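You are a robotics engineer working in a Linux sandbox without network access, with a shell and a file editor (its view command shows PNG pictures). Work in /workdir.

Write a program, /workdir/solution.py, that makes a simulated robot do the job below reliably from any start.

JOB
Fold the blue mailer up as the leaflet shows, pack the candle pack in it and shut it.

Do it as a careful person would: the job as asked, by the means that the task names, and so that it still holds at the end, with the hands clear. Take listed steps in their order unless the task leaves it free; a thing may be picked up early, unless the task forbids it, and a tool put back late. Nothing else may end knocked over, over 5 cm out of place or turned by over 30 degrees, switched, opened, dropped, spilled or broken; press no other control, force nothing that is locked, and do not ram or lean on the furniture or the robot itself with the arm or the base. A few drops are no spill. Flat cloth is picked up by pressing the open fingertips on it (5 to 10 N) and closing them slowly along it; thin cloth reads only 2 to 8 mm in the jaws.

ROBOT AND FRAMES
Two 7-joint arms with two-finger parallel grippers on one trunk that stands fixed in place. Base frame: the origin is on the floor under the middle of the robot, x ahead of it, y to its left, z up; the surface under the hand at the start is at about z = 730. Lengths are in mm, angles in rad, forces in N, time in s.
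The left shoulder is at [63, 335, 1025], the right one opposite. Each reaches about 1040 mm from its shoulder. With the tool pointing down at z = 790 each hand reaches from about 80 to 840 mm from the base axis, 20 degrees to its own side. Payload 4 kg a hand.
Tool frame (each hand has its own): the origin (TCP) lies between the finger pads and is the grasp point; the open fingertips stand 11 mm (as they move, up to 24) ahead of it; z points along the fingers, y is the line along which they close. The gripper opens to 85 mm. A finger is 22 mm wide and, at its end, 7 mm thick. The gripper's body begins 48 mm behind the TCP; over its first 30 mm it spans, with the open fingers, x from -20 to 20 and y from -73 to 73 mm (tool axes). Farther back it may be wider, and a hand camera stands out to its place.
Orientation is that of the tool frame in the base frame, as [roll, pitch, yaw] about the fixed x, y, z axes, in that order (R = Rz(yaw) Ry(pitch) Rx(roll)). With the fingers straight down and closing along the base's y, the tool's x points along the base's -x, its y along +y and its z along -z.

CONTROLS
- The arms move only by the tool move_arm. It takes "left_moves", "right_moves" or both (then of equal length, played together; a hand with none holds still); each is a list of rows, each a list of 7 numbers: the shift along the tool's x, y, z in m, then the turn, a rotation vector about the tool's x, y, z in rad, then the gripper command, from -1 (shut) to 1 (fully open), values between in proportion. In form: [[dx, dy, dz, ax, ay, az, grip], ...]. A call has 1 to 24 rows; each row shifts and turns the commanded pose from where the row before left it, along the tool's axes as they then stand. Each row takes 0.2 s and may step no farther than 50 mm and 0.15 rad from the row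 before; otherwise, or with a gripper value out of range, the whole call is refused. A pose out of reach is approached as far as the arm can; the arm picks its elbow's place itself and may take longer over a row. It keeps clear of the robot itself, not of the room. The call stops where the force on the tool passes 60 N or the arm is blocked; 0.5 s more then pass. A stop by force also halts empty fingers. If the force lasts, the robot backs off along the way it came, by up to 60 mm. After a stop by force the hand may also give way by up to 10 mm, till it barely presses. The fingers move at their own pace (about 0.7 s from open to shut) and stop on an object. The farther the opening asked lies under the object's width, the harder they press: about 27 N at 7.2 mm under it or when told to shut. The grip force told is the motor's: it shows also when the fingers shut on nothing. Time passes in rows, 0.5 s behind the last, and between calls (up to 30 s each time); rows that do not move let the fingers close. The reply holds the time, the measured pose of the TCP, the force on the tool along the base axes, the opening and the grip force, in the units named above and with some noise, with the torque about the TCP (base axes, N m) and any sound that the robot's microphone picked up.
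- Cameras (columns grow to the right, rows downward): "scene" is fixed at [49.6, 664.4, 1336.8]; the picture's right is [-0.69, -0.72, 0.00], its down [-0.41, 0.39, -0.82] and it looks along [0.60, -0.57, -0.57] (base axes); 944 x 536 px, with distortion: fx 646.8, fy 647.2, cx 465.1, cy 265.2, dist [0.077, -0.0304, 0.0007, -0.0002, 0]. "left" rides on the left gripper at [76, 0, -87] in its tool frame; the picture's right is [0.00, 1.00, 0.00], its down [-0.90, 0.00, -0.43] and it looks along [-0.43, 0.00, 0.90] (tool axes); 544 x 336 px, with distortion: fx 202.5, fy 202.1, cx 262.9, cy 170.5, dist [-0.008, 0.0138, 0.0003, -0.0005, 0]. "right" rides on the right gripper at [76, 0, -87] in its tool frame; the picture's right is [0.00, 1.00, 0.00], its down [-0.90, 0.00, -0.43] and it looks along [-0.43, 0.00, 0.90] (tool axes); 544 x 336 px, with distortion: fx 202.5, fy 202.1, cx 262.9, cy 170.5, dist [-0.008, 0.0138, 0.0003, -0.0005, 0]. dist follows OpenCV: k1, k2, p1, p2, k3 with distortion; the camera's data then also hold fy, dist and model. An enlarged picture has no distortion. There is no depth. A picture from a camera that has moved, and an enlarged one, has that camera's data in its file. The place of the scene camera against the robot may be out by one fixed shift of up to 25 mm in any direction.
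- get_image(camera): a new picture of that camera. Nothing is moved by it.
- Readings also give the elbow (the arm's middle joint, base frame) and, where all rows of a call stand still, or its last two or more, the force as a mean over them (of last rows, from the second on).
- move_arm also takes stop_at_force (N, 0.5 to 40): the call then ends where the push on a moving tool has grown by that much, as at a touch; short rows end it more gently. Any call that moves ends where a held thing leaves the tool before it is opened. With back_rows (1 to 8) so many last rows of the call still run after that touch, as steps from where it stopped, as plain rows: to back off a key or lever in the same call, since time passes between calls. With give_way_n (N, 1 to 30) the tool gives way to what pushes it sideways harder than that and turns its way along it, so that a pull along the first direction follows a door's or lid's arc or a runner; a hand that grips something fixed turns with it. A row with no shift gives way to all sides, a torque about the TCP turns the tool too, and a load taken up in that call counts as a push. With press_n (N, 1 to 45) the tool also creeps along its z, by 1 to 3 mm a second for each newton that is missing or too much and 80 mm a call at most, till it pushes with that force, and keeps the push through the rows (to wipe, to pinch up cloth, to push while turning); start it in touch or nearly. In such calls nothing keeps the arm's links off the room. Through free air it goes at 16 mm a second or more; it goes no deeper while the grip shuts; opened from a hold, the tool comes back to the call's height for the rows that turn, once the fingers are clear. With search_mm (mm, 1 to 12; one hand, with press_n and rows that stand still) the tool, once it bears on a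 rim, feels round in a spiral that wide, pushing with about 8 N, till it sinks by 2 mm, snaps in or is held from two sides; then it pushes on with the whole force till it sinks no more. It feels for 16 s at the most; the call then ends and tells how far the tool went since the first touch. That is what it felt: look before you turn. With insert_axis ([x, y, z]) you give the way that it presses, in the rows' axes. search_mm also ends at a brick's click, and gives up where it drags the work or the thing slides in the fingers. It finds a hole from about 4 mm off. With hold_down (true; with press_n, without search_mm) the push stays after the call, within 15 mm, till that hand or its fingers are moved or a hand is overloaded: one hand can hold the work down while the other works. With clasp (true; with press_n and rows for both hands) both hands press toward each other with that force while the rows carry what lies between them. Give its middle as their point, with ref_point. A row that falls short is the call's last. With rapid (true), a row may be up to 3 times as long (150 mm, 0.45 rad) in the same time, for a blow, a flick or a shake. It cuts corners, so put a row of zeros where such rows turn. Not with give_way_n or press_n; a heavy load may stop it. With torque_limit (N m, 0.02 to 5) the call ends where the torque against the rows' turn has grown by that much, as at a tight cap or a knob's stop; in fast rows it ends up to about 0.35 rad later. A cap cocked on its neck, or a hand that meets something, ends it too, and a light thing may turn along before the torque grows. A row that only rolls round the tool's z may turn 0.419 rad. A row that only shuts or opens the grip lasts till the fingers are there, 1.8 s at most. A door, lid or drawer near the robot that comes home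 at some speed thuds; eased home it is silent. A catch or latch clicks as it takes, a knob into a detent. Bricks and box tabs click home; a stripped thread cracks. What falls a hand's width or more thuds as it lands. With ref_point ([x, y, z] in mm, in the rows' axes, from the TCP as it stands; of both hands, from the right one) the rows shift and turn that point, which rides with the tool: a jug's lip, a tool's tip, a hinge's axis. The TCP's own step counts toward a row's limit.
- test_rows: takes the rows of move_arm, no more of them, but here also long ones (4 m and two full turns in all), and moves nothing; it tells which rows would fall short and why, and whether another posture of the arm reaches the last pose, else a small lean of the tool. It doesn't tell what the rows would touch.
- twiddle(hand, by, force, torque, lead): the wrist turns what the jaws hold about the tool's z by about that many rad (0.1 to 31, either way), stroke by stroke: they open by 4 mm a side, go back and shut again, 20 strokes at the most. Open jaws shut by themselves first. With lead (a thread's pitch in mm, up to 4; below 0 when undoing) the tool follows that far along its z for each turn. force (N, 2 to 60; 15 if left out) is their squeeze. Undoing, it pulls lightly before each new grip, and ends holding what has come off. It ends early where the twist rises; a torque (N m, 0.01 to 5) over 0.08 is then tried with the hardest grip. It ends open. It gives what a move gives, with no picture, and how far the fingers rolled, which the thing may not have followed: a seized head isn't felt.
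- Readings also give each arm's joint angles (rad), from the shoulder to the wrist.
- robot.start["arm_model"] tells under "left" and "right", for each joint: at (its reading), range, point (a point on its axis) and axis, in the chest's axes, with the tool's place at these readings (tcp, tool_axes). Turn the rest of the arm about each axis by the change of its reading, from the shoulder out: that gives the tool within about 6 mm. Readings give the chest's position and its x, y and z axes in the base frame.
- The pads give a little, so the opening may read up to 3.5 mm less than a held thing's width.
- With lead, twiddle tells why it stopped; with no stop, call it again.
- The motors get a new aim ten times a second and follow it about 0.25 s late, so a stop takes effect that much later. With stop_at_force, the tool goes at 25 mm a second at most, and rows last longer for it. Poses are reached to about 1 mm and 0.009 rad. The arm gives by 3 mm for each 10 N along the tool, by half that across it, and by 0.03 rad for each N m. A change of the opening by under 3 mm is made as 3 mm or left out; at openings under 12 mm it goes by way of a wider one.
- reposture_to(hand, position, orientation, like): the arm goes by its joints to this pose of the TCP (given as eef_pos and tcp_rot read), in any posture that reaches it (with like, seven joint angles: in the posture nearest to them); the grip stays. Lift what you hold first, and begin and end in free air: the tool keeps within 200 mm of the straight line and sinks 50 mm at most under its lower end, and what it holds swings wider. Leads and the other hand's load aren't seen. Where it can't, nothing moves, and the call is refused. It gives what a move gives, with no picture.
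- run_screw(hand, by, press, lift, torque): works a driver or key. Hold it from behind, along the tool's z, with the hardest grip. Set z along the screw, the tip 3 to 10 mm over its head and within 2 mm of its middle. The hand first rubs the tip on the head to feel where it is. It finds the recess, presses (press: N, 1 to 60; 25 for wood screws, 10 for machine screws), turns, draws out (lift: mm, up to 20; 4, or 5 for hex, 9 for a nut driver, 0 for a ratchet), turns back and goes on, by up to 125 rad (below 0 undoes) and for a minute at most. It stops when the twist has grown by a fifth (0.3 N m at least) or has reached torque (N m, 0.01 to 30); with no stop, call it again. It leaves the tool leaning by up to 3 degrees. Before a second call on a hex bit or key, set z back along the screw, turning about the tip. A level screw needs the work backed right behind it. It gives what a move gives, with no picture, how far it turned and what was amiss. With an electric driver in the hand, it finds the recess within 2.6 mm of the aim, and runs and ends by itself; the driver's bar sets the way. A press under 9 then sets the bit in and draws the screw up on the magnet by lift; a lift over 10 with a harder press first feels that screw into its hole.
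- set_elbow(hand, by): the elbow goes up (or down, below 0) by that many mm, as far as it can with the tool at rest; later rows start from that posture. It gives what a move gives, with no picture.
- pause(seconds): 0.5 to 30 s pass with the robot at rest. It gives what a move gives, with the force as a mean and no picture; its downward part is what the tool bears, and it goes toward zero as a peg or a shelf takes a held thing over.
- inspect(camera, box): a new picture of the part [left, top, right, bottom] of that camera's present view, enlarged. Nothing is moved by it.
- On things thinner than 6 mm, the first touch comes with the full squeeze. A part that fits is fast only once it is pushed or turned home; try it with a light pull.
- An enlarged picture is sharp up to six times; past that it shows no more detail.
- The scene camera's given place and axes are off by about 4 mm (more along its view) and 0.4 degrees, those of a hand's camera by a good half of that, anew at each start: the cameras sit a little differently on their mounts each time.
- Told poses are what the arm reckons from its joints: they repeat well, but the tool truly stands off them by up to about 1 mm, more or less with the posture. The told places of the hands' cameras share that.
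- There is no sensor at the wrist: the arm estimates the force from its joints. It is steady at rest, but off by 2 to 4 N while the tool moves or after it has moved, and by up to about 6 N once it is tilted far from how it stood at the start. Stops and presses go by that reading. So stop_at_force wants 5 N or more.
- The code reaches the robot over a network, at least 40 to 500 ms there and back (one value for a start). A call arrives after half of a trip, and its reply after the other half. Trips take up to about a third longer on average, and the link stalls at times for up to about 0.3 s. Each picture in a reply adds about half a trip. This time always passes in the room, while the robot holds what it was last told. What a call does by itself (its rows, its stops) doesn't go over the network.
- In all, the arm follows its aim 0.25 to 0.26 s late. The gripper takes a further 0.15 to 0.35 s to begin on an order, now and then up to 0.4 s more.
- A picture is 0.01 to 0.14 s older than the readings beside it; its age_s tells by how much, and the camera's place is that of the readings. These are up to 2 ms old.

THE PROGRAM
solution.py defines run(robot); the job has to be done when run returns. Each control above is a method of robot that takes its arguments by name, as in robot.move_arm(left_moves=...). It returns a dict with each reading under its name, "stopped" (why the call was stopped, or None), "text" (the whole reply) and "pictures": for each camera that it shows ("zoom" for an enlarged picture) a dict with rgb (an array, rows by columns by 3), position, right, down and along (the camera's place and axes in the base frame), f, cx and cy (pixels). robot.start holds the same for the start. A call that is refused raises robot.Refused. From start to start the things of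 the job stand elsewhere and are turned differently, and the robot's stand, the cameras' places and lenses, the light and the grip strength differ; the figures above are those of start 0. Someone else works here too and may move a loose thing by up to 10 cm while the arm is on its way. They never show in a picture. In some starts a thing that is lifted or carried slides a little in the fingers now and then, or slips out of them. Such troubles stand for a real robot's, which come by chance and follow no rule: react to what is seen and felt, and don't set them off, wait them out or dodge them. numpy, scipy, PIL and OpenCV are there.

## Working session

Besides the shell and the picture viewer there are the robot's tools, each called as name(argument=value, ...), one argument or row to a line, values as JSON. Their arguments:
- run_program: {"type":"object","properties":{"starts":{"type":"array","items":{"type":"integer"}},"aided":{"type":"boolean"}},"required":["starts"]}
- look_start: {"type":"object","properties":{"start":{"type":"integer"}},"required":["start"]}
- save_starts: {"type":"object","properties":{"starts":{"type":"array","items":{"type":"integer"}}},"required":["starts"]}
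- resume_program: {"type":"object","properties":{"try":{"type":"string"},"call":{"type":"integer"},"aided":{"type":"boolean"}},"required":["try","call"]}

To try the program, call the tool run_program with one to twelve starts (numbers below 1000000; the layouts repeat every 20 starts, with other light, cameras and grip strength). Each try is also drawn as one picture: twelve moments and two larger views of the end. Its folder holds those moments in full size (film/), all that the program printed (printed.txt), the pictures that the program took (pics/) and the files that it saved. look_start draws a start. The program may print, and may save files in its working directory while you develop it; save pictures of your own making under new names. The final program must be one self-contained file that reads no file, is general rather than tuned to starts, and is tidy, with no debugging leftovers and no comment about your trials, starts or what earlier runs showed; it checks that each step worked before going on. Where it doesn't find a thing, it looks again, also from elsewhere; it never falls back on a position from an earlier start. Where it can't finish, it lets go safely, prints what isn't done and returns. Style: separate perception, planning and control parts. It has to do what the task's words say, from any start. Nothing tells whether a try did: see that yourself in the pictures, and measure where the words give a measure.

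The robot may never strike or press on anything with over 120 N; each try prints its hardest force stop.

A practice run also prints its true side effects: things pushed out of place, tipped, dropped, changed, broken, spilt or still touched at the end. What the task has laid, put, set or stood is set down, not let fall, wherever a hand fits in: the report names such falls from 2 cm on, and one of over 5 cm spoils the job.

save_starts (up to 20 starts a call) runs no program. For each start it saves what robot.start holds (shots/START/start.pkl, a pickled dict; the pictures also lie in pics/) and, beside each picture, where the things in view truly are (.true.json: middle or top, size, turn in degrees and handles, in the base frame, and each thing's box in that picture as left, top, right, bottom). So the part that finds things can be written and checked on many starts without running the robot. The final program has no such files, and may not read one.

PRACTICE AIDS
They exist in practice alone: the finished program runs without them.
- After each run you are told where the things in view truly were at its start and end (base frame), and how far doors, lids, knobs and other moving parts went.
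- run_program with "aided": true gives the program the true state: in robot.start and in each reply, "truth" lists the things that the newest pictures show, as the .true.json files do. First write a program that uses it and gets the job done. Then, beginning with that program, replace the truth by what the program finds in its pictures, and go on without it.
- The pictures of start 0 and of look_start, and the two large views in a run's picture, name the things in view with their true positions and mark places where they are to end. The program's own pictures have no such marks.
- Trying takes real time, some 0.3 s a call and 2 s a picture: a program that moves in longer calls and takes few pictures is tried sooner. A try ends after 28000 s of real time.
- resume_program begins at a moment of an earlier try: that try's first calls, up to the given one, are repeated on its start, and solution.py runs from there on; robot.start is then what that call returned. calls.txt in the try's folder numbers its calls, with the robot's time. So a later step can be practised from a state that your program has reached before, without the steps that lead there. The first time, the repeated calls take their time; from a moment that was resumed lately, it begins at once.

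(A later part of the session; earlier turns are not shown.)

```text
truly, parts that move: blue mailer right lid wing turns from 90 (shut) to 0 (open) degrees: 0 at the start, 0 to 95.4 on the way, 88.8 at the end; blue mailer right back ear turns from 90 (shut) to 0 (open) degrees: 0 at the start, -13.5 to 159.7 on the way, 89.5 at the end; blue mailer lid turns from 90 (shut) to 0 (open) degrees: -0 at the start, -4.3 to 91.2 on the way, 91.2 at the end; blue mailer tuck flap turns from 90 (shut) to 0 (open) degrees: -0 at the start, -0 to 116.9 on the way, 88.3 at the end; blue mailer back wall turns from 90 (shut) to 0 (open) degrees: -0 at the start, -0 to 148 on the way, 91.2 at the end; blue mailer right wall top turns from 90 (shut) to 0 (open) degrees: 0 at the start, 0 to 98.9 on the way, 86.5 at the end; blue mailer right outer wall turns from 90 (shut) to 0 (open) degrees: -0 at the start, -0 to 90.2 on the way, 89.5 at the end; blue mailer right inner wall turns from 90 (shut) to 0 (open) degrees: 0 at the start, 0 to 107.4 on the way, 92.7 at the end
The mailer is folded, packed and shut.

start 63013: the program ran to its end; ended at 533 s after 301 calls; force stops 0; side effects: none; picture: runs/052_start63013/film.png
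truly, at the start (base frame, mm): blue mailer middle [381.0, 143.0, 731.0], turned -96.0 degrees; candle pack middle [489.0, -170.0, 748.0], turned 20.0 degrees; blue mailer inside top [385.0, 143.0, 733.0], turned -96.0 degrees; cooker leg middle [550.0, -265.0, 798.0], turned -90.0 degrees; cooker leg middle [505.0, -265.0, 798.0], turned -90.0 degrees; cooker leg middle [595.0, -265.0, 798.0], turned -90.0 degrees; cooker leg middle [460.0, -265.0, 798.0], turned -90.0 degrees; blue mailer right lid wing middle [536.0, 20.0, 731.0], turned to 0.0 degrees (shut 90.0, open 0.0); blue mailer front wall middle [298.0, 153.0, 731.0], turned to 0.0 degrees (shut 90.0, open 0.0); blue mailer left front ear middle [312.0, 269.0, 731.0], turned to -0.0 degrees (shut 90.0, open 0.0); blue mailer right back ear middle [450.0, 17.0, 731.0], turned to 0.0 degrees (shut 90.0, open 0.0); blue mailer left outer wall middle [395.0, 266.0, 731.0], turned to -0.0 degrees (shut 90.0, open 0.0); blue mailer right inner wall middle [360.0, -40.0, 731.0], turned to 0.0 degrees (shut 90.0, open 0.0); blue mailer left wall top middle [398.0, 297.0, 731.0], turned to 0.0 degrees (shut 90.0, open 0.0); blue mailer right wall top middle [363.0, -10.0, 731.0], turned to 0.0 degrees (shut 90.0, open 0.0); blue mailer left inner wall middle [402.0, 327.0, 731.0], turned to 0.0 degrees (shut 90.0, open 0.0)
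truly, at the end (base frame, mm): cooker leg middle [550.0, -265.0, 798.0], turned -90.0 degrees; cooker leg middle [505.0, -265.0, 798.0], turned -90.0 degrees; cooker leg middle [595.0, -265.0, 798.0], turned -90.0 degrees; cooker leg middle [460.0, -265.0, 798.0], turned -90.0 degrees; blue mailer right wall top middle [561.0, -42.0, 786.0], turned to 91.2 degrees (shut 90.0, open 0.0); blue mailer left wall top middle [564.0, 143.0, 787.0], turned to 85.9 degrees (shut 90.0, open 0.0); blue mailer right outer wall middle [561.0, -45.0, 759.0], turned to 89.5 degrees (shut 90.0, open 0.0); blue mailer left outer wall middle [564.0, 147.0, 759.0], turned to 89.5 degrees (shut 90.0, open 0.0); blue mailer right lid wing middle [561.0, -34.0, 764.0], turned to 88.8 degrees (shut 90.0, open 0.0); blue mailer right inner wall middle [561.0, -38.0, 759.0], turned to 88.1 degrees (shut 90.0, open 0.0); blue mailer left lid wing middle [564.0, 135.0, 764.0], turned to 88.8 degrees (shut 90.0, open 0.0); blue mailer left inner wall middle [564.0, 139.0, 760.0], turned to 93.3 degrees (shut 90.0, open 0.0); link bar middle [512.0, 463.0, 748.0], turned -90.0 degrees; blue mailer lid middle [563.0, 51.0, 784.0], turned to 91.1 degrees (shut 90.0, open 0.0); wick knob middle [377.0, -305.0, 739.0], turned 90.0 degrees; blue mailer front wall middle [505.0, 51.0, 759.0], turned to 89.1 degrees (shut 90.0, open 0.0)
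truly, parts that move: blue mailer right lid wing turns from 90 (shut) to 0 (open) degrees: 0 at the start, 0 to 95.5 on the way, 88.8 at the end; blue mailer front wall turns from 90 (shut) to 0 (open) degrees: 0 at the start, 0 to 151 on the way, 89.1 at the end; blue mailer left front ear turns from 90 (shut) to 0 (open) degrees: -0 at the start, -45.6 to 168.5 on the way, 89.5 at the end; blue mailer right back ear turns from 90 (shut) to 0 (open) degrees: 0 at the start, -13.5 to 162.1 on the way, 89.5 at the end; blue mailer left outer wall turns from 90 (shut) to 0 (open) degrees: -0 at the start, -0 to 90.2 on the way, 89.5 at the end; blue mailer right inner wall turns from 90 (shut) to 0 (open) degrees: 0 at the start, 0 to 108.9 on the way, 88.1 at the end; blue mailer left wall top turns from 90 (shut) to 0 (open) degrees: 0 at the start, 0 to 98.7 on the way, 85.9 at the end; blue mailer right wall top turns from 90 (shut) to 0 (open) degrees: 0 at the start, 0 to 99.2 on the way, 91.2 at the end
The mailer is folded, packed and shut.

start 74014: the program ran to its end; ended at 645 s after 304 calls; force stops 0; side effects: yard towel was pushed out of place; picture: runs/052_start74014/film.png
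truly, at the start (base frame, mm): blue mailer middle [345.0, 44.0, 731.0], turned -81.0 degrees; candle pack middle [591.0, -238.0, 748.0], turned -79.0 degrees; blue mailer inside top [349.0, 45.0, 733.0], turned -81.0 degrees; cooker leg middle [545.0, -365.0, 798.0], turned -90.0 degrees; cooker leg middle [500.0, -365.0, 798.0], turned -90.0 degrees; cooker leg middle [455.0, -365.0, 798.0], turned -90.0 degrees; blue mailer left lid wing middle [495.0, 173.0, 731.0], turned to 0.0 degrees (shut 90.0, open 0.0); cooker leg middle [410.0, -365.0, 798.0], turned -90.0 degrees; blue mailer lid middle [510.0, 70.0, 731.0], turned to -0.0 degrees (shut 90.0, open 0.0); blue mailer tuck flap middle [588.0, 82.0, 731.0], turned to -0.0 degrees (shut 90.0, open 0.0); blue mailer left back ear middle [409.0, 173.0, 731.0], turned to 0.0 degrees (shut 90.0, open 0.0); blue mailer back wall middle [429.0, 57.0, 731.0], turned to -0.0 degrees (shut 90.0, open 0.0); blue mailer right lid wing middle [527.0, -33.0, 731.0], turned to 0.0 degrees (shut 90.0, open 0.0); blue mailer left outer wall middle [327.0, 166.0, 731.0], turned to -0.0 degrees (shut 90.0, open 0.0); blue mailer left wall top middle [322.0, 197.0, 731.0], turned to 0.0 degrees (shut 90.0, open 0.0); box leaflet middle [745.0, -58.0, 863.0], turned -90.0 degrees
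truly, at the end (base frame, mm): blue mailer right wall top middle [545.0, -80.0, 787.0], turned to 85.4 degrees (shut 90.0, open 0.0); blue mailer left wall top middle [549.0, 105.0, 787.0], turned to 88.1 degrees (shut 90.0, open 0.0); cooker leg middle [500.0, -365.0, 798.0], turned -90.0 degrees; cooker leg middle [545.0, -365.0, 798.0], turned -90.0 degrees; cooker leg middle [455.0, -365.0, 798.0], turned -90.0 degrees; blue mailer right outer wall middle [545.0, -84.0, 759.0], turned to 89.5 degrees (shut 90.0, open 0.0); blue mailer left outer wall middle [549.0, 108.0, 759.0], turned to 89.5 degrees (shut 90.0, open 0.0); blue mailer right lid wing middle [545.0, -72.0, 764.0], turned to 88.8 degrees (shut 90.0, open 0.0); blue mailer right inner wall middle [545.0, -76.0, 760.0], turned to 93.8 degrees (shut 90.0, open 0.0); blue mailer left lid wing middle [549.0, 97.0, 764.0], turned to 88.8 degrees (shut 90.0, open 0.0); blue mailer left inner wall middle [549.0, 101.0, 760.0], turned to 91.2 degrees (shut 90.0, open 0.0); cooker leg middle [410.0, -365.0, 798.0], turned -90.0 degrees; link bar middle [462.0, 363.0, 748.0], turned -90.0 degrees; link bar middle [462.0, 403.0, 748.0], turned -90.0 degrees; blue mailer lid middle [547.0, 12.0, 784.0], turned to 91.1 degrees (shut 90.0, open 0.0); slat clip middle [492.0, 453.0, 781.0], turned -90.0 degrees
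truly, parts that move: blue mailer left lid wing turns from 90 (shut) to 0 (open) degrees: 0 at the start, -7.8 to 96 on the way, 88.8 at the end; blue mailer lid turns from 90 (shut) to 0 (open) degrees: -0 at the start, -3.8 to 91.1 on the way, 91.1 at the end; blue mailer tuck flap turns from 90 (shut) to 0 (open) degrees: -0 at the start, -0 to 118.6 on the way, 88.4 at the end; blue mailer left back ear turns from 90 (shut) to 0 (open) degrees: 0 at the start, -29.4 to 161.3 on the way, 89.5 at the end; blue mailer back wall turns from 90 (shut) to 0 (open) degrees: -0 at the start, -0 to 148.6 on the way, 91.3 at the end; blue mailer right lid wing turns from 90 (shut) to 0 (open) degrees: 0 at the start, 0 to 95.7 on the way, 88.8 at the end; blue mailer left outer wall turns from 90 (shut) to 0 (open) degrees: -0 at the start, -0 to 90.3 on the way, 89.5 at the end; blue mailer left wall top turns from 90 (shut) to 0 (open) degrees: 0 at the start, 0 to 98.9 on the way, 88.1 at the end
The mailer is folded, packed and shut.

start 85015: the program ran to its end; ended at 536 s after 300 calls; force stops 0; side effects: none; picture: runs/052_start85015/film.png
truly, at the start (base frame, mm): blue mailer middle [474.0, 123.0, 731.0], turned -74.0 degrees; candle pack middle [671.0, -127.0, 748.0], turned 112.0 degrees; blue mailer inside top [478.0, 125.0, 733.0], turned -74.0 degrees; cooker leg middle [560.0, -265.0, 798.0], turned -90.0 degrees; cooker leg middle [605.0, -265.0, 798.0], turned -90.0 degrees; cooker leg middle [650.0, -265.0, 798.0], turned -90.0 degrees; cooker leg middle [695.0, -265.0, 798.0], turned -90.0 degrees; blue mailer left front ear middle [361.0, 213.0, 731.0], turned to -0.0 degrees (shut 90.0, open 0.0); wick knob middle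 [477.0, -305.0, 739.0], turned 90.0 degrees; blue mailer right inner wall middle [526.0, -54.0, 731.0], turned to 0.0 degrees (shut 90.0, open 0.0); blue mailer front wall middle [393.0, 100.0, 731.0], turned to 0.0 degrees (shut 90.0, open 0.0); blue mailer left outer wall middle [439.0, 242.0, 731.0], turned to -0.0 degrees (shut 90.0, open 0.0); blue mailer left wall top middle [430.0, 272.0, 731.0], turned to 0.0 degrees (shut 90.0, open 0.0); blue mailer right wall top middle [517.0, -25.0, 731.0], turned to 0.0 degrees (shut 90.0, open 0.0); filler cap middle [477.0, -370.0, 741.0], turned 90.0 degrees; blue mailer left inner wall middle [422.0, 301.0, 731.0], turned to 0.0 degrees (shut 90.0, open 0.0)
truly, at the end (base frame, mm): cooker leg middle [560.0, -265.0, 798.0], turned -90.0 degrees; cooker leg middle [605.0, -265.0, 798.0], turned -90.0 degrees; blue mailer left wall top middle [558.0, 125.0, 786.0], turned to 92.0 degrees (shut 90.0, open 0.0); blue mailer right wall top middle [553.0, -60.0, 787.0], turned to 89.5 degrees (shut 90.0, open 0.0); cooker leg middle [650.0, -265.0, 798.0], turned -90.0 degrees; blue mailer left outer wall middle [558.0, 128.0, 759.0], turned to 89.5 degrees (shut 90.0, open 0.0); blue mailer right outer wall middle [552.0, -64.0, 759.0], turned to 89.5 degrees (shut 90.0, open 0.0); blue mailer left lid wing middle [558.0, 117.0, 764.0], turned to 88.8 degrees (shut 90.0, open 0.0); blue mailer right lid wing middle [553.0, -52.0, 764.0], turned to 88.8 degrees (shut 90.0, open 0.0); blue mailer left inner wall middle [558.0, 121.0, 759.0], turned to 87.3 degrees (shut 90.0, open 0.0); blue mailer right inner wall middle [553.0, -56.0, 760.0], turned to 89.8 degrees (shut 90.0, open 0.0); wick knob middle [477.0,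 -305.0, 739.0], turned 90.0 degrees; cooker leg middle [695.0, -265.0, 798.0], turned -90.0 degrees; filler cap middle [477.0, -370.0, 741.0], turned 90.0 degrees; blue mailer lid middle [556.0, 32.0, 784.0], turned to 91.1 degrees (shut 90.0, open 0.0); blue mailer front wall middle [498.0, 34.0, 759.0], turned to 89.1 degrees (shut 90.0, open 0.0)
truly, parts that move: blue mailer left front ear turns from 90 (shut) to 0 (open) degrees: -0 at the start, -28.9 to 168.4 on the way, 89.5 at the end; blue mailer right inner wall turns from 90 (shut) to 0 (open) degrees: 0 at the start, 0 to 109.9 on the way, 89.8 at the end; blue mailer front wall turns from 90 (shut) to 0 (open) degrees: 0 at the start, 0 to 147.1 on the way, 89.1 at the end; blue mailer left outer wall turns from 90 (shut) to 0 (open) degrees: -0 at the start, -0 to 90.6 on the way, 89.5 at the end; blue mailer left wall top turns from 90 (shut) to 0 (open) degrees: 0 at the start, 0 to 98.5 on the way, 92 at the end; blue mailer right wall top turns from 90 (shut) to 0 (open) degrees: 0 at the start, 0 to 98.8 on the way, 89.5 at the end; blue mailer left inner wall turns from 90 (shut) to 0 (open) degrees: 0 at the start, 0 to 109.1 on the way, 87.3 at the end; blue mailer left back ear turns from 90 (shut) to 0 (open) degrees: 0 at the start, -30.7 to 159.6 on the way, 89.5 at the end
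The mailer is folded, packed and shut.

start 96016: the program ran to its end; ended at 554 s after 300 calls; force stops 0; side effects: none; picture: runs/052_start96016/film.png
truly, at the start (base frame, mm): blue mailer middle [391.0, 165.0, 731.0], turned -96.0 degrees; candle pack middle [570.0, -129.0, 748.0], turned 64.0 degrees; blue mailer inside top [395.0, 164.0, 733.0], turned -96.0 degrees; blue mailer front wall middle [308.0, 174.0, 731.0], turned to 0.0 degrees (shut 90.0, open 0.0); blue mailer left front ear middle [322.0, 290.0, 731.0], turned to -0.0 degrees (shut 90.0, open 0.0); blue mailer left outer wall middle [405.0, 287.0, 731.0], turned to -0.0 degrees (shut 90.0, open 0.0); wick carrier middle [372.0, -505.0, 749.0], turned -90.0 degrees; blue mailer right front ear middle [296.0, 57.0, 731.0], turned to -0.0 degrees (shut 90.0, open 0.0); blue mailer left wall top middle [408.0, 318.0, 731.0], turned to 0.0 degrees (shut 90.0, open 0.0); blue mailer back wall middle [475.0, 155.0, 731.0], turned to -0.0 degrees (shut 90.0, open 0.0); blue mailer right outer wall middle [377.0, 42.0, 731.0], turned to -0.0 degrees (shut 90.0, open 0.0); blue mailer left inner wall middle [412.0, 348.0, 731.0], turned to 0.0 degrees (shut 90.0, open 0.0); filler strainer middle [377.0, -435.0, 746.0], turned -90.0 degrees; blue mailer left back ear middle [486.0, 272.0, 731.0], turned to 0.0 degrees (shut 90.0, open 0.0); cooker top middle [537.0, -417.0, 744.0], turned -90.0 degrees; blue mailer right wall top middle [374.0, 11.0, 731.0], turned to 0.0 degrees (shut 90.0, open 0.0)
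truly, at the end (base frame, mm): cooker leg middle [550.0, -265.0, 798.0], turned -90.0 degrees; cooker leg middle [505.0, -265.0, 798.0], turned -90.0 degrees; cooker leg middle [595.0, -265.0, 798.0], turned -90.0 degrees; cooker leg middle [460.0, -265.0, 798.0], turned -90.0 degrees; blue mailer right wall top middle [566.0, -15.0, 787.0], turned to 84.4 degrees (shut 90.0, open 0.0); blue mailer left wall top middle [571.0, 171.0, 786.0], turned to 92.4 degrees (shut 90.0, open 0.0); blue mailer right outer wall middle [565.0, -18.0, 759.0], turned to 89.5 degrees (shut 90.0, open 0.0); blue mailer left outer wall middle [571.0, 174.0, 759.0], turned to 89.5 degrees (shut 90.0, open 0.0); blue mailer right lid wing middle [566.0, -7.0, 764.0], turned to 88.8 degrees (shut 90.0, open 0.0); blue mailer right inner wall middle [566.0, -11.0, 760.0], turned to 94.8 degrees (shut 90.0, open 0.0); blue mailer left lid wing middle [571.0, 163.0, 764.0], turned to 88.8 degrees (shut 90.0, open 0.0); blue mailer left inner wall middle [571.0, 167.0, 759.0], turned to 86.9 degrees (shut 90.0, open 0.0); link bar middle [512.0, 463.0, 748.0], turned -90.0 degrees; blue mailer lid middle [568.0, 78.0, 784.0], turned to 91.1 degrees (shut 90.0, open 0.0); link bar middle [512.0, 503.0, 748.0], turned -90.0 degrees; blue mailer front wall middle [511.0, 80.0, 759.0], turned to 89.1 degrees (shut 90.0, open 0.0)
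truly, parts that move: blue mailer front wall turns from 90 (shut) to 0 (open) degrees: 0 at the start, 0 to 149.7 on the way, 89.1 at the end; blue mailer left front ear turns from 90 (shut) to 0 (open) degrees: -0 at the start, -40.4 to 170.8 on the way, 89.5 at the end; blue mailer left outer wall turns from 90 (shut) to 0 (open) degrees: -0 at the start, -0 to 90.2 on the way, 89.5 at the end; blue mailer right front ear turns from 90 (shut) to 0 (open) degrees: -0 at the start, -40.4 to 168.1 on the way, 89.5 at the end; blue mailer left wall top turns from 90 (shut) to 0 (open) degrees: 0 at the start, 0 to 98.8 on the way, 92.4 at the end; blue mailer back wall turns from 90 (shut) to 0 (open) degrees: -0 at the start, -0 to 148.1 on the way, 91.4 at the end; blue mailer right outer wall turns from 90 (shut) to 0 (open) degrees: -0 at the start, -0 to 90.3 on the way, 89.5 at the end; blue mailer left inner wall turns from 90 (shut) to 0 (open) degrees: 0 at the start, 0 to 109.5 on the way, 86.9 at the end
The mailer is folded, packed and shut.

start 107017: the program ran to its end; ended at 661 s after 300 calls; force stops 0; side effects: none; picture: runs/052_start107017/film.png
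truly, at the start (base frame, mm): blue mailer middle [427.0, 119.0, 731.0], turned -90.0 degrees; candle pack middle [581.0, -192.0, 748.0], turned 155.0 degrees; blue mailer inside top [431.0, 119.0, 733.0], turned -90.0 degrees; link bar middle [512.0, 413.0, 748.0], turned -90.0 degrees; blue mailer left inner wall middle [428.0, 304.0, 731.0], turned to 0.0 degrees (shut 90.0, open 0.0); blue mailer left back ear middle [510.0, 236.0, 731.0], turned to 0.0 degrees (shut 90.0, open 0.0); blue mailer left wall top middle [428.0, 273.0, 731.0], turned to 0.0 degrees (shut 90.0, open 0.0); link bar middle [512.0, 453.0, 748.0], turned -90.0 degrees; blue mailer left outer wall middle [427.0, 243.0, 731.0], turned to -0.0 degrees (shut 90.0, open 0.0); slat clip middle [482.0, 503.0, 781.0], turned -90.0 degrees; slat clip middle [542.0, 503.0, 781.0], turned -90.0 degrees; blue mailer left lid wing middle [595.0, 223.0, 731.0], turned to 0.0 degrees (shut 90.0, open 0.0); slat clip middle [422.0, 503.0, 781.0], turned -90.0 degrees; blue mailer left front ear middle [345.0, 237.0, 731.0], turned to -0.0 degrees (shut 90.0, open 0.0); cooker leg middle [550.0, -315.0, 798.0], turned -90.0 degrees; cooker leg middle [505.0, -315.0, 798.0], turned -90.0 degrees
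truly, at the end (base frame, mm): cooker leg middle [505.0, -315.0, 798.0], turned -90.0 degrees; cooker leg middle [550.0, -315.0, 798.0], turned -90.0 degrees; cooker leg middle [460.0, -315.0, 798.0], turned -90.0 degrees; cooker leg middle [595.0, -315.0, 798.0], turned -90.0 degrees; blue mailer left wall top middle [555.0, 118.0, 786.0], turned to 93.0 degrees (shut 90.0, open 0.0); blue mailer right wall top middle [554.0, -67.0, 787.0], turned to 86.9 degrees (shut 90.0, open 0.0); blue mailer left outer wall middle [555.0, 121.0, 759.0], turned to 89.5 degrees (shut 90.0, open 0.0); blue mailer right outer wall middle [553.0, -71.0, 759.0], turned to 89.5 degrees (shut 90.0, open 0.0); blue mailer left lid wing middle [555.0, 110.0, 764.0], turned to 88.8 degrees (shut 90.0, open 0.0); blue mailer left inner wall middle [555.0, 114.0, 759.0], turned to 86.2 degrees (shut 90.0, open 0.0); blue mailer right lid wing middle [554.0, -60.0, 764.0], turned to 88.8 degrees (shut 90.0, open 0.0); blue mailer right inner wall middle [554.0, -64.0, 760.0], turned to 92.4 degrees (shut 90.0, open 0.0); link bar middle [512.0, 413.0, 748.0], turned -90.0 degrees; blue mailer lid middle [554.0, 25.0, 784.0], turned to 91.2 degrees (shut 90.0, open 0.0); link bar middle [512.0, 453.0, 748.0], turned -90.0 degrees; blue mailer front wall middle [497.0, 26.0, 759.0], turned to 89.2 degrees (shut 90.0, open 0.0)
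truly, parts that move: blue mailer left inner wall turns from 90 (shut) to 0 (open) degrees: 0 at the start, 0 to 103.5 on the way, 86.2 at the end; blue mailer left back ear turns from 90 (shut) to 0 (open) degrees: 0 at the start, -29.4 to 161.1 on the way, 89.5 at the end; blue mailer left wall top turns from 90 (shut) to 0 (open) degrees: 0 at the start, 0 to 98.9 on the way, 93 at the end; blue mailer left outer wall turns from 90 (shut) to 0 (open) degrees: -0 at the start, -0 to 90.5 on the way, 89.5 at the end; blue mailer left lid wing turns from 90 (shut) to 0 (open) degrees: 0 at the start, -9.1 to 94.3 on the way, 88.8 at the end; blue mailer left front ear turns from 90 (shut) to 0 (open) degrees: -0 at the start, -46.9 to 167.8 on the way, 89.5 at the end; blue mailer front wall turns from 90 (shut) to 0 (open) degrees: 0 at the start, 0 to 151.4 on the way, 89.2 at the end; blue mailer right inner wall turns from 90 (shut) to 0 (open) degrees: 0 at the start, 0 to 109.2 on the way, 92.4 at the end
The mailer is folded, packed and shut.

start 118001: the program ran to its end; ended at 617 s after 303 calls; force stops 0; side effects: none; picture: runs/052_start118001/film.png
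truly, at the start (base frame, mm): blue mailer middle [354.0, 77.0, 731.0], turned -82.0 degrees; candle pack middle [544.0, -183.0, 748.0], turned 122.0 degrees; blue mailer inside top [358.0, 77.0, 733.0], turned -82.0 degrees; cooker leg middle [500.0, -315.0, 798.0], turned -90.0 degrees; cooker leg middle [545.0, -315.0, 798.0], turned -90.0 degrees; cooker leg middle [455.0, -315.0, 798.0], turned -90.0 degrees; cooker leg middle [410.0, -315.0, 798.0], turned -90.0 degrees; blue mailer right inner wall middle [379.0, -106.0, 731.0], turned to 0.0 degrees (shut 90.0, open 0.0); blue mailer left back ear middle [421.0, 204.0, 731.0], turned to 0.0 degrees (shut 90.0, open 0.0); blue mailer right back ear middle [452.0, -28.0, 731.0], turned to 0.0 degrees (shut 90.0, open 0.0); blue mailer back wall middle [438.0, 88.0, 731.0], turned to -0.0 degrees (shut 90.0, open 0.0); blue mailer right wall top middle [375.0, -76.0, 731.0], turned to 0.0 degrees (shut 90.0, open 0.0); blue mailer right lid wing middle [534.0, -5.0, 731.0], turned to 0.0 degrees (shut 90.0, open 0.0); blue mailer left lid wing middle [506.0, 203.0, 731.0], turned to 0.0 degrees (shut 90.0, open 0.0); blue mailer left outer wall middle [338.0, 199.0, 731.0], turned to -0.0 degrees (shut 90.0, open 0.0); blue mailer lid middle [519.0, 99.0, 731.0], turned to -0.0 degrees (shut 90.0, open 0.0)
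truly, at the end (base frame, mm): cooker leg middle [500.0, -315.0, 798.0], turned -90.0 degrees; cooker leg middle [545.0, -315.0, 798.0], turned -90.0 degrees; cooker leg middle [455.0, -315.0, 798.0], turned -90.0 degrees; cooker leg middle [410.0, -315.0, 798.0], turned -90.0 degrees; blue mailer left wall top middle [535.0, 105.0, 787.0], turned to 87.7 degrees (shut 90.0, open 0.0); blue mailer right wall top middle [533.0, -81.0, 787.0], turned to 86.5 degrees (shut 90.0, open 0.0); blue mailer left outer wall middle [536.0, 108.0, 759.0], turned to 89.5 degrees (shut 90.0, open 0.0); blue mailer right outer wall middle [533.0, -84.0, 759.0], turned to 89.5 degrees (shut 90.0, open 0.0); blue mailer left lid wing middle [535.0, 97.0, 764.0], turned to 88.8 degrees (shut 90.0, open 0.0); blue mailer right lid wing middle [533.0, -73.0, 764.0], turned to 88.8 degrees (shut 90.0, open 0.0); blue mailer left inner wall middle [535.0, 101.0, 760.0], turned to 91.5 degrees (shut 90.0, open 0.0); blue mailer right inner wall middle [533.0, -77.0, 760.0], turned to 92.7 degrees (shut 90.0, open 0.0); link bar middle [462.0, 413.0, 748.0], turned -90.0 degrees; blue mailer lid middle [535.0, 12.0, 784.0], turned to 91.1 degrees (shut 90.0, open 0.0); blue mailer front wall middle [477.0, 13.0, 759.0], turned to 89.1 degrees (shut 90.0, open 0.0); blue mailer tuck flap middle [480.0, 13.0, 758.0], turned to 88.4 degrees (shut 90.0, open 0.0)
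truly, parts that move: blue mailer right inner wall turns from 90 (shut) to 0 (open) degrees: 0 at the start, 0 to 108.8 on the way, 92.7 at the end; blue mailer left back ear turns from 90 (shut) to 0 (open) degrees: 0 at the start, -30.6 to 160.2 on the way, 89.5 at the end; blue mailer right back ear turns from 90 (shut) to 0 (open) degrees: 0 at the start, -14.4 to 160.1 on the way, 89.5 at the end; blue mailer back wall turns from 90 (shut) to 0 (open) degrees: -0 at the start, -0 to 148.4 on the way, 91.3 at the end; blue mailer right wall top turns from 90 (shut) to 0 (open) degrees: 0 at the start, 0 to 98.8 on the way, 86.5 at the end; blue mailer right lid wing turns from 90 (shut) to 0 (open) degrees: 0 at the start, -0.1 to 94.9 on the way, 88.8 at the end; blue mailer left lid wing turns from 90 (shut) to 0 (open) degrees: 0 at the start, -7.9 to 97.3 on the way, 88.8 at the end; blue mailer left outer wall turns from 90 (shut) to 0 (open) degrees: -0 at the start, -0 to 90.6 on the way, 89.5 at the end
The mailer is folded, packed and shut.

start 129003: the program ran to its end; ended at 643 s after 298 calls; force stops 0; side effects: none; picture: runs/052_start129003/film.png
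truly, at the start (base frame, mm): blue mailer middle [426.0, 18.0, 731.0], turned 6.0 degrees; candle pack middle [496.0, -152.0, 748.0], turned 175.0 degrees; blue mailer inside top [426.0, 22.0, 733.0], turned 6.0 degrees; cooker leg middle [505.0, -315.0, 798.0], turned -90.0 degrees; cooker leg middle [550.0, -315.0, 798.0], turned -90.0 degrees; cooker leg middle [460.0, -315.0, 798.0], turned -90.0 degrees; blue mailer right lid wing middle [514.0, 195.0, 731.0], turned to 0.0 degrees (shut 90.0, open 0.0); cooker leg middle [595.0, -315.0, 798.0], turned -90.0 degrees; blue mailer right back ear middle [535.0, 112.0, 731.0], turned to 0.0 degrees (shut 90.0, open 0.0); blue mailer lid middle [410.0, 184.0, 731.0], turned to -0.0 degrees (shut 90.0, open 0.0); blue mailer tuck flap middle [402.0, 262.0, 731.0], turned to -0.0 degrees (shut 90.0, open 0.0); blue mailer back wall middle [418.0, 102.0, 731.0], turned to -0.0 degrees (shut 90.0, open 0.0); blue mailer right outer wall middle [549.0, 30.0, 731.0], turned to -0.0 degrees (shut 90.0, open 0.0); blue mailer right wall top middle [580.0, 33.0, 731.0], turned to 0.0 degrees (shut 90.0, open 0.0); blue mailer right inner wall middle [610.0, 36.0, 731.0], turned to 0.0 degrees (shut 90.0, open 0.0); link bar middle [512.0, 413.0, 748.0], turned -90.0 degrees
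truly, at the end (base frame, mm): cooker leg middle [505.0, -315.0, 798.0], turned -90.0 degrees; cooker leg middle [550.0, -315.0, 798.0], turned -90.0 degrees; cooker leg middle [460.0, -315.0, 798.0], turned -90.0 degrees; cooker leg middle [595.0, -315.0, 798.0], turned -90.0 degrees; blue mailer left wall top middle [547.0, 104.0, 786.0], turned to 93.2 degrees (shut 90.0, open 0.0); blue mailer right wall top middle [546.0, -82.0, 787.0], turned to 83.3 degrees (shut 90.0, open 0.0); blue mailer left outer wall middle [547.0, 107.0, 759.0], turned to 89.5 degrees (shut 90.0, open 0.0); blue mailer right outer wall middle [546.0, -85.0, 759.0], turned to 89.5 degrees (shut 90.0, open 0.0); blue mailer left lid wing middle [548.0, 96.0, 764.0], turned to 88.8 degrees (shut 90.0, open 0.0); blue mailer right lid wing middle [547.0, -74.0, 764.0], turned to 88.8 degrees (shut 90.0, open 0.0); blue mailer left inner wall middle [547.0, 100.0, 759.0], turned to 86.0 degrees (shut 90.0, open 0.0); blue mailer right inner wall middle [546.0, -78.0, 760.0], turned to 95.9 degrees (shut 90.0, open 0.0); link bar middle [512.0, 413.0, 748.0], turned -90.0 degrees; blue mailer lid middle [547.0, 11.0, 784.0], turned to 91.3 degrees (shut 90.0, open 0.0); wick knob middle [377.0, -355.0, 739.0], turned 90.0 degrees; blue mailer front wall middle [490.0, 11.0, 759.0], turned to 89.3 degrees (shut 90.0, open 0.0)
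truly, parts that move: blue mailer right lid wing turns from 90 (shut) to 0 (open) degrees: 0 at the start, -0.2 to 95.9 on the way, 88.8 at the end; blue mailer right back ear turns from 90 (shut) to 0 (open) degrees: 0 at the start, -13.6 to 159.5 on the way, 89.5 at the end; blue mailer lid turns from 90 (shut) to 0 (open) degrees: -0 at the start, -3.9 to 91.3 on the way, 91.3 at the end; blue mailer tuck flap turns from 90 (shut) to 0 (open) degrees: -0 at the start, -0 to 115.3 on the way, 88.2 at the end; blue mailer back wall turns from 90 (shut) to 0 (open) degrees: -0 at the start, -0 to 148.1 on the way, 91.1 at the end; blue mailer right outer wall turns from 90 (shut) to 0 (open) degrees: -0 at the start, -0 to 90 on the way, 89.5 at the end; blue mailer right wall top turns from 90 (shut) to 0 (open) degrees: 0 at the start, 0 to 98.6 on the way, 83.3 at the end; blue mailer right inner wall turns from 90 (shut) to 0 (open) degrees: 0 at the start, 0 to 106.5 on the way, 95.9 at the end
The mailer is folded, packed and shut.

start 140019: the program ran to its end; ended at 609 s after 306 calls; force stops 0; side effects: none; picture: runs/052_start140019/film.png
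truly, at the start (base frame, mm): blue mailer middle [505.0, 204.0, 731.0], turned 8.0 degrees; candle pack middle [581.0, -13.0, 748.0], turned 10.0 degrees; blue mailer inside top [505.0, 208.0, 733.0], turned 8.0 degrees; cooker leg middle [555.0, -215.0, 798.0], turned -90.0 degrees; cooker leg middle [510.0, -215.0, 798.0], turned -90.0 degrees; cooker leg middle [600.0, -215.0, 798.0], turned -90.0 degrees; cooker leg middle [645.0, -215.0, 798.0], turned -90.0 degrees; blue mailer left back ear middle [378.0, 269.0, 731.0], turned to 0.0 degrees (shut 90.0, open 0.0); blue mailer left lid wing middle [378.0, 355.0, 731.0], turned to 0.0 degrees (shut 90.0, open 0.0); wick knob middle [427.0, -255.0, 739.0], turned 90.0 degrees; blue mailer left outer wall middle [383.0, 187.0, 731.0], turned to -0.0 degrees (shut 90.0, open 0.0); blue mailer left wall top middle [353.0, 182.0, 731.0], turned to -0.0 degrees (shut 90.0, open 0.0); blue mailer left inner wall middle [323.0, 178.0, 731.0], turned to -0.0 degrees (shut 90.0, open 0.0); blue mailer back wall middle [494.0, 287.0, 731.0], turned to -0.0 degrees (shut 90.0, open 0.0); blue mailer lid middle [482.0, 369.0, 731.0], turned to -0.0 degrees (shut 90.0, open 0.0); filler cap middle [427.0, -320.0, 741.0], turned 90.0 degrees
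truly, at the end (base frame, mm): blue mailer middle [571.0, 83.0, 731.0], turned -90.0 degrees; cooker leg middle [555.0, -215.0, 798.0], turned -90.0 degrees; cooker leg middle [510.0, -215.0, 798.0], turned -90.0 degrees; cooker leg middle [600.0, -215.0, 798.0], turned -90.0 degrees; cooker leg middle [645.0, -215.0, 798.0], turned -90.0 degrees; blue mailer right wall top middle [572.0, -9.0, 786.0], turned to 92.0 degrees (shut 90.0, open 0.0); blue mailer left wall top middle [571.0, 176.0, 787.0], turned to 89.6 degrees (shut 90.0, open 0.0); blue mailer right outer wall middle [572.0, -13.0, 759.0], turned to 89.5 degrees (shut 90.0, open 0.0); blue mailer left outer wall middle [571.0, 179.0, 759.0], turned to 89.5 degrees (shut 90.0, open 0.0); blue mailer right lid wing middle [572.0, -2.0, 764.0], turned to 88.8 degrees (shut 90.0, open 0.0); blue mailer left lid wing middle [571.0, 168.0, 764.0], turned to 88.8 degrees (shut 90.0, open 0.0); blue mailer right inner wall middle [571.0, -6.0, 759.0], turned to 87.2 degrees (shut 90.0, open 0.0); blue mailer left inner wall middle [571.0, 172.0, 760.0], turned to 89.7 degrees (shut 90.0, open 0.0); wick knob middle [427.0, -255.0, 739.0], turned 90.0 degrees; blue mailer lid middle [572.0, 83.0, 784.0], turned to 91.3 degrees (shut 90.0, open 0.0); link bar middle [562.0, 513.0, 748.0], turned -90.0 degrees
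truly, parts that move: blue mailer left back ear turns from 90 (shut) to 0 (open) degrees: 0 at the start, -30.1 to 159.2 on the way, 89.5 at the end; blue mailer left lid wing turns from 90 (shut) to 0 (open) degrees: 0 at the start, -7.8 to 94.8 on the way, 88.8 at the end; blue mailer left outer wall turns from 90 (shut) to 0 (open) degrees: -0 at the start, -0 to 90.1 on the way, 89.5 at the end; blue mailer left wall top turns from 90 (shut) to 0 (open) degrees: -0 at the start, -0 to 98.7 on the way, 89.6 at the end; blue mailer left inner wall turns from 90 (shut) to 0 (open) degrees: -0 at the start, -0 to 108.8 on the way, 89.7 at the end; blue mailer back wall turns from 90 (shut) to 0 (open) degrees: -0 at the start, -0 to 148.6 on the way, 91.1 at the end; blue mailer lid turns from 90 (shut) to 0 (open) degrees: -0 at the start, -4.5 to 91.3 on the way, 91.3 at the end; blue mailer left front ear turns from 90 (shut) to 0 (open) degrees: -0 at the start, -48.8 to 169.3 on the way, 89.5 at the end
The mailer is folded, packed and shut.

start 151009: the program ran to its end; ended at 563 s after 302 calls; force stops 0; side effects: none; picture: runs/052_start151009/film.png
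truly, at the start (base frame, mm): blue mailer middle [481.0, 173.0, 731.0], turned -90.0 degrees; candle pack middle [617.0, -75.0, 748.0], turned -94.0 degrees; blue mailer inside top [485.0, 173.0, 733.0], turned -90.0 degrees; blue mailer left inner wall middle [481.0, 357.0, 731.0], turned to 0.0 degrees (shut 90.0, open 0.0); blue mailer left wall top middle [481.0, 327.0, 731.0], turned to 0.0 degrees (shut 90.0, open 0.0); link bar middle [562.0, 513.0, 748.0], turned -90.0 degrees; blue mailer left outer wall middle [481.0, 296.0, 731.0], turned to -0.0 degrees (shut 90.0, open 0.0); blue mailer left back ear middle [563.0, 290.0, 731.0], turned to 0.0 degrees (shut 90.0, open 0.0); link bar middle [562.0, 553.0, 748.0], turned -90.0 degrees; blue mailer left front ear middle [398.0, 290.0, 731.0], turned to -0.0 degrees (shut 90.0, open 0.0); slat clip middle [532.0, 603.0, 781.0], turned -90.0 degrees; blue mailer left lid wing middle [648.0, 278.0, 731.0], turned to 0.0 degrees (shut 90.0, open 0.0); slat clip middle [472.0, 603.0, 781.0], turned -90.0 degrees; slat clip middle [592.0, 603.0, 781.0], turned -90.0 degrees; cooker leg middle [510.0, -215.0, 798.0], turned -90.0 degrees; cooker leg middle [555.0, -215.0, 798.0], turned -90.0 degrees
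truly, at the end (base frame, mm): cooker leg middle [555.0, -215.0, 798.0], turned -90.0 degrees; cooker leg middle [510.0, -215.0, 798.0], turned -90.0 degrees; cooker leg middle [600.0, -215.0, 798.0], turned -90.0 degrees; cooker leg middle [645.0, -215.0, 798.0], turned -90.0 degrees; blue mailer left wall top middle [572.0, 179.0, 787.0], turned to 88.8 degrees (shut 90.0, open 0.0); blue mailer right wall top middle [570.0, -7.0, 787.0], turned to 83.8 degrees (shut 90.0, open 0.0); blue mailer left outer wall middle [572.0, 182.0, 759.0], turned to 89.5 degrees (shut 90.0, open 0.0); blue mailer right outer wall middle [570.0, -10.0, 759.0], turned to 89.5 degrees (shut 90.0, open 0.0); blue mailer left lid wing middle [572.0, 171.0, 764.0], turned to 88.8 degrees (shut 90.0, open 0.0); blue mailer right lid wing middle [570.0, 1.0, 764.0], turned to 88.8 degrees (shut 90.0, open 0.0); blue mailer left inner wall middle [572.0, 175.0, 760.0], turned to 90.4 degrees (shut 90.0, open 0.0); blue mailer right inner wall middle [570.0, -3.0, 760.0], turned to 95.4 degrees (shut 90.0, open 0.0); wick knob middle [427.0, -255.0, 739.0], turned 90.0 degrees; blue mailer lid middle [571.0, 86.0, 784.0], turned to 91.1 degrees (shut 90.0, open 0.0); link bar middle [562.0, 513.0, 748.0], turned -90.0 degrees; blue mailer front wall middle [514.0, 87.0, 759.0], turned to 89.1 degrees (shut 90.0, open 0.0)
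truly, parts that move: blue mailer left inner wall turns from 90 (shut) to 0 (open) degrees: 0 at the start, 0 to 105.7 on the way, 90.4 at the end; blue mailer left wall top turns from 90 (shut) to 0 (open) degrees: 0 at the start, 0 to 98.9 on the way, 88.8 at the end; blue mailer left outer wall turns from 90 (shut) to 0 (open) degrees: -0 at the start, -0 to 90.6 on the way, 89.5 at the end; blue mailer left back ear turns from 90 (shut) to 0 (open) degrees: 0 at the start, -30.4 to 159.7 on the way, 89.5 at the end; blue mailer left front ear turns from 90 (shut) to 0 (open) degrees: -0 at the start, -42.3 to 168.5 on the way, 89.5 at the end; blue mailer left lid wing turns from 90 (shut) to 0 (open) degrees: 0 at the start, -8.4 to 97.3 on the way, 88.8 at the end; blue mailer front wall turns from 90 (shut) to 0 (open) degrees: 0 at the start, 0 to 150.2 on the way, 89.1 at the end; blue mailer back wall turns from 90 (shut) to 0 (open) degrees: -0 at the start, -0 to 147.2 on the way, 91.3 at the end
The mailer is folded, packed and shut.
```

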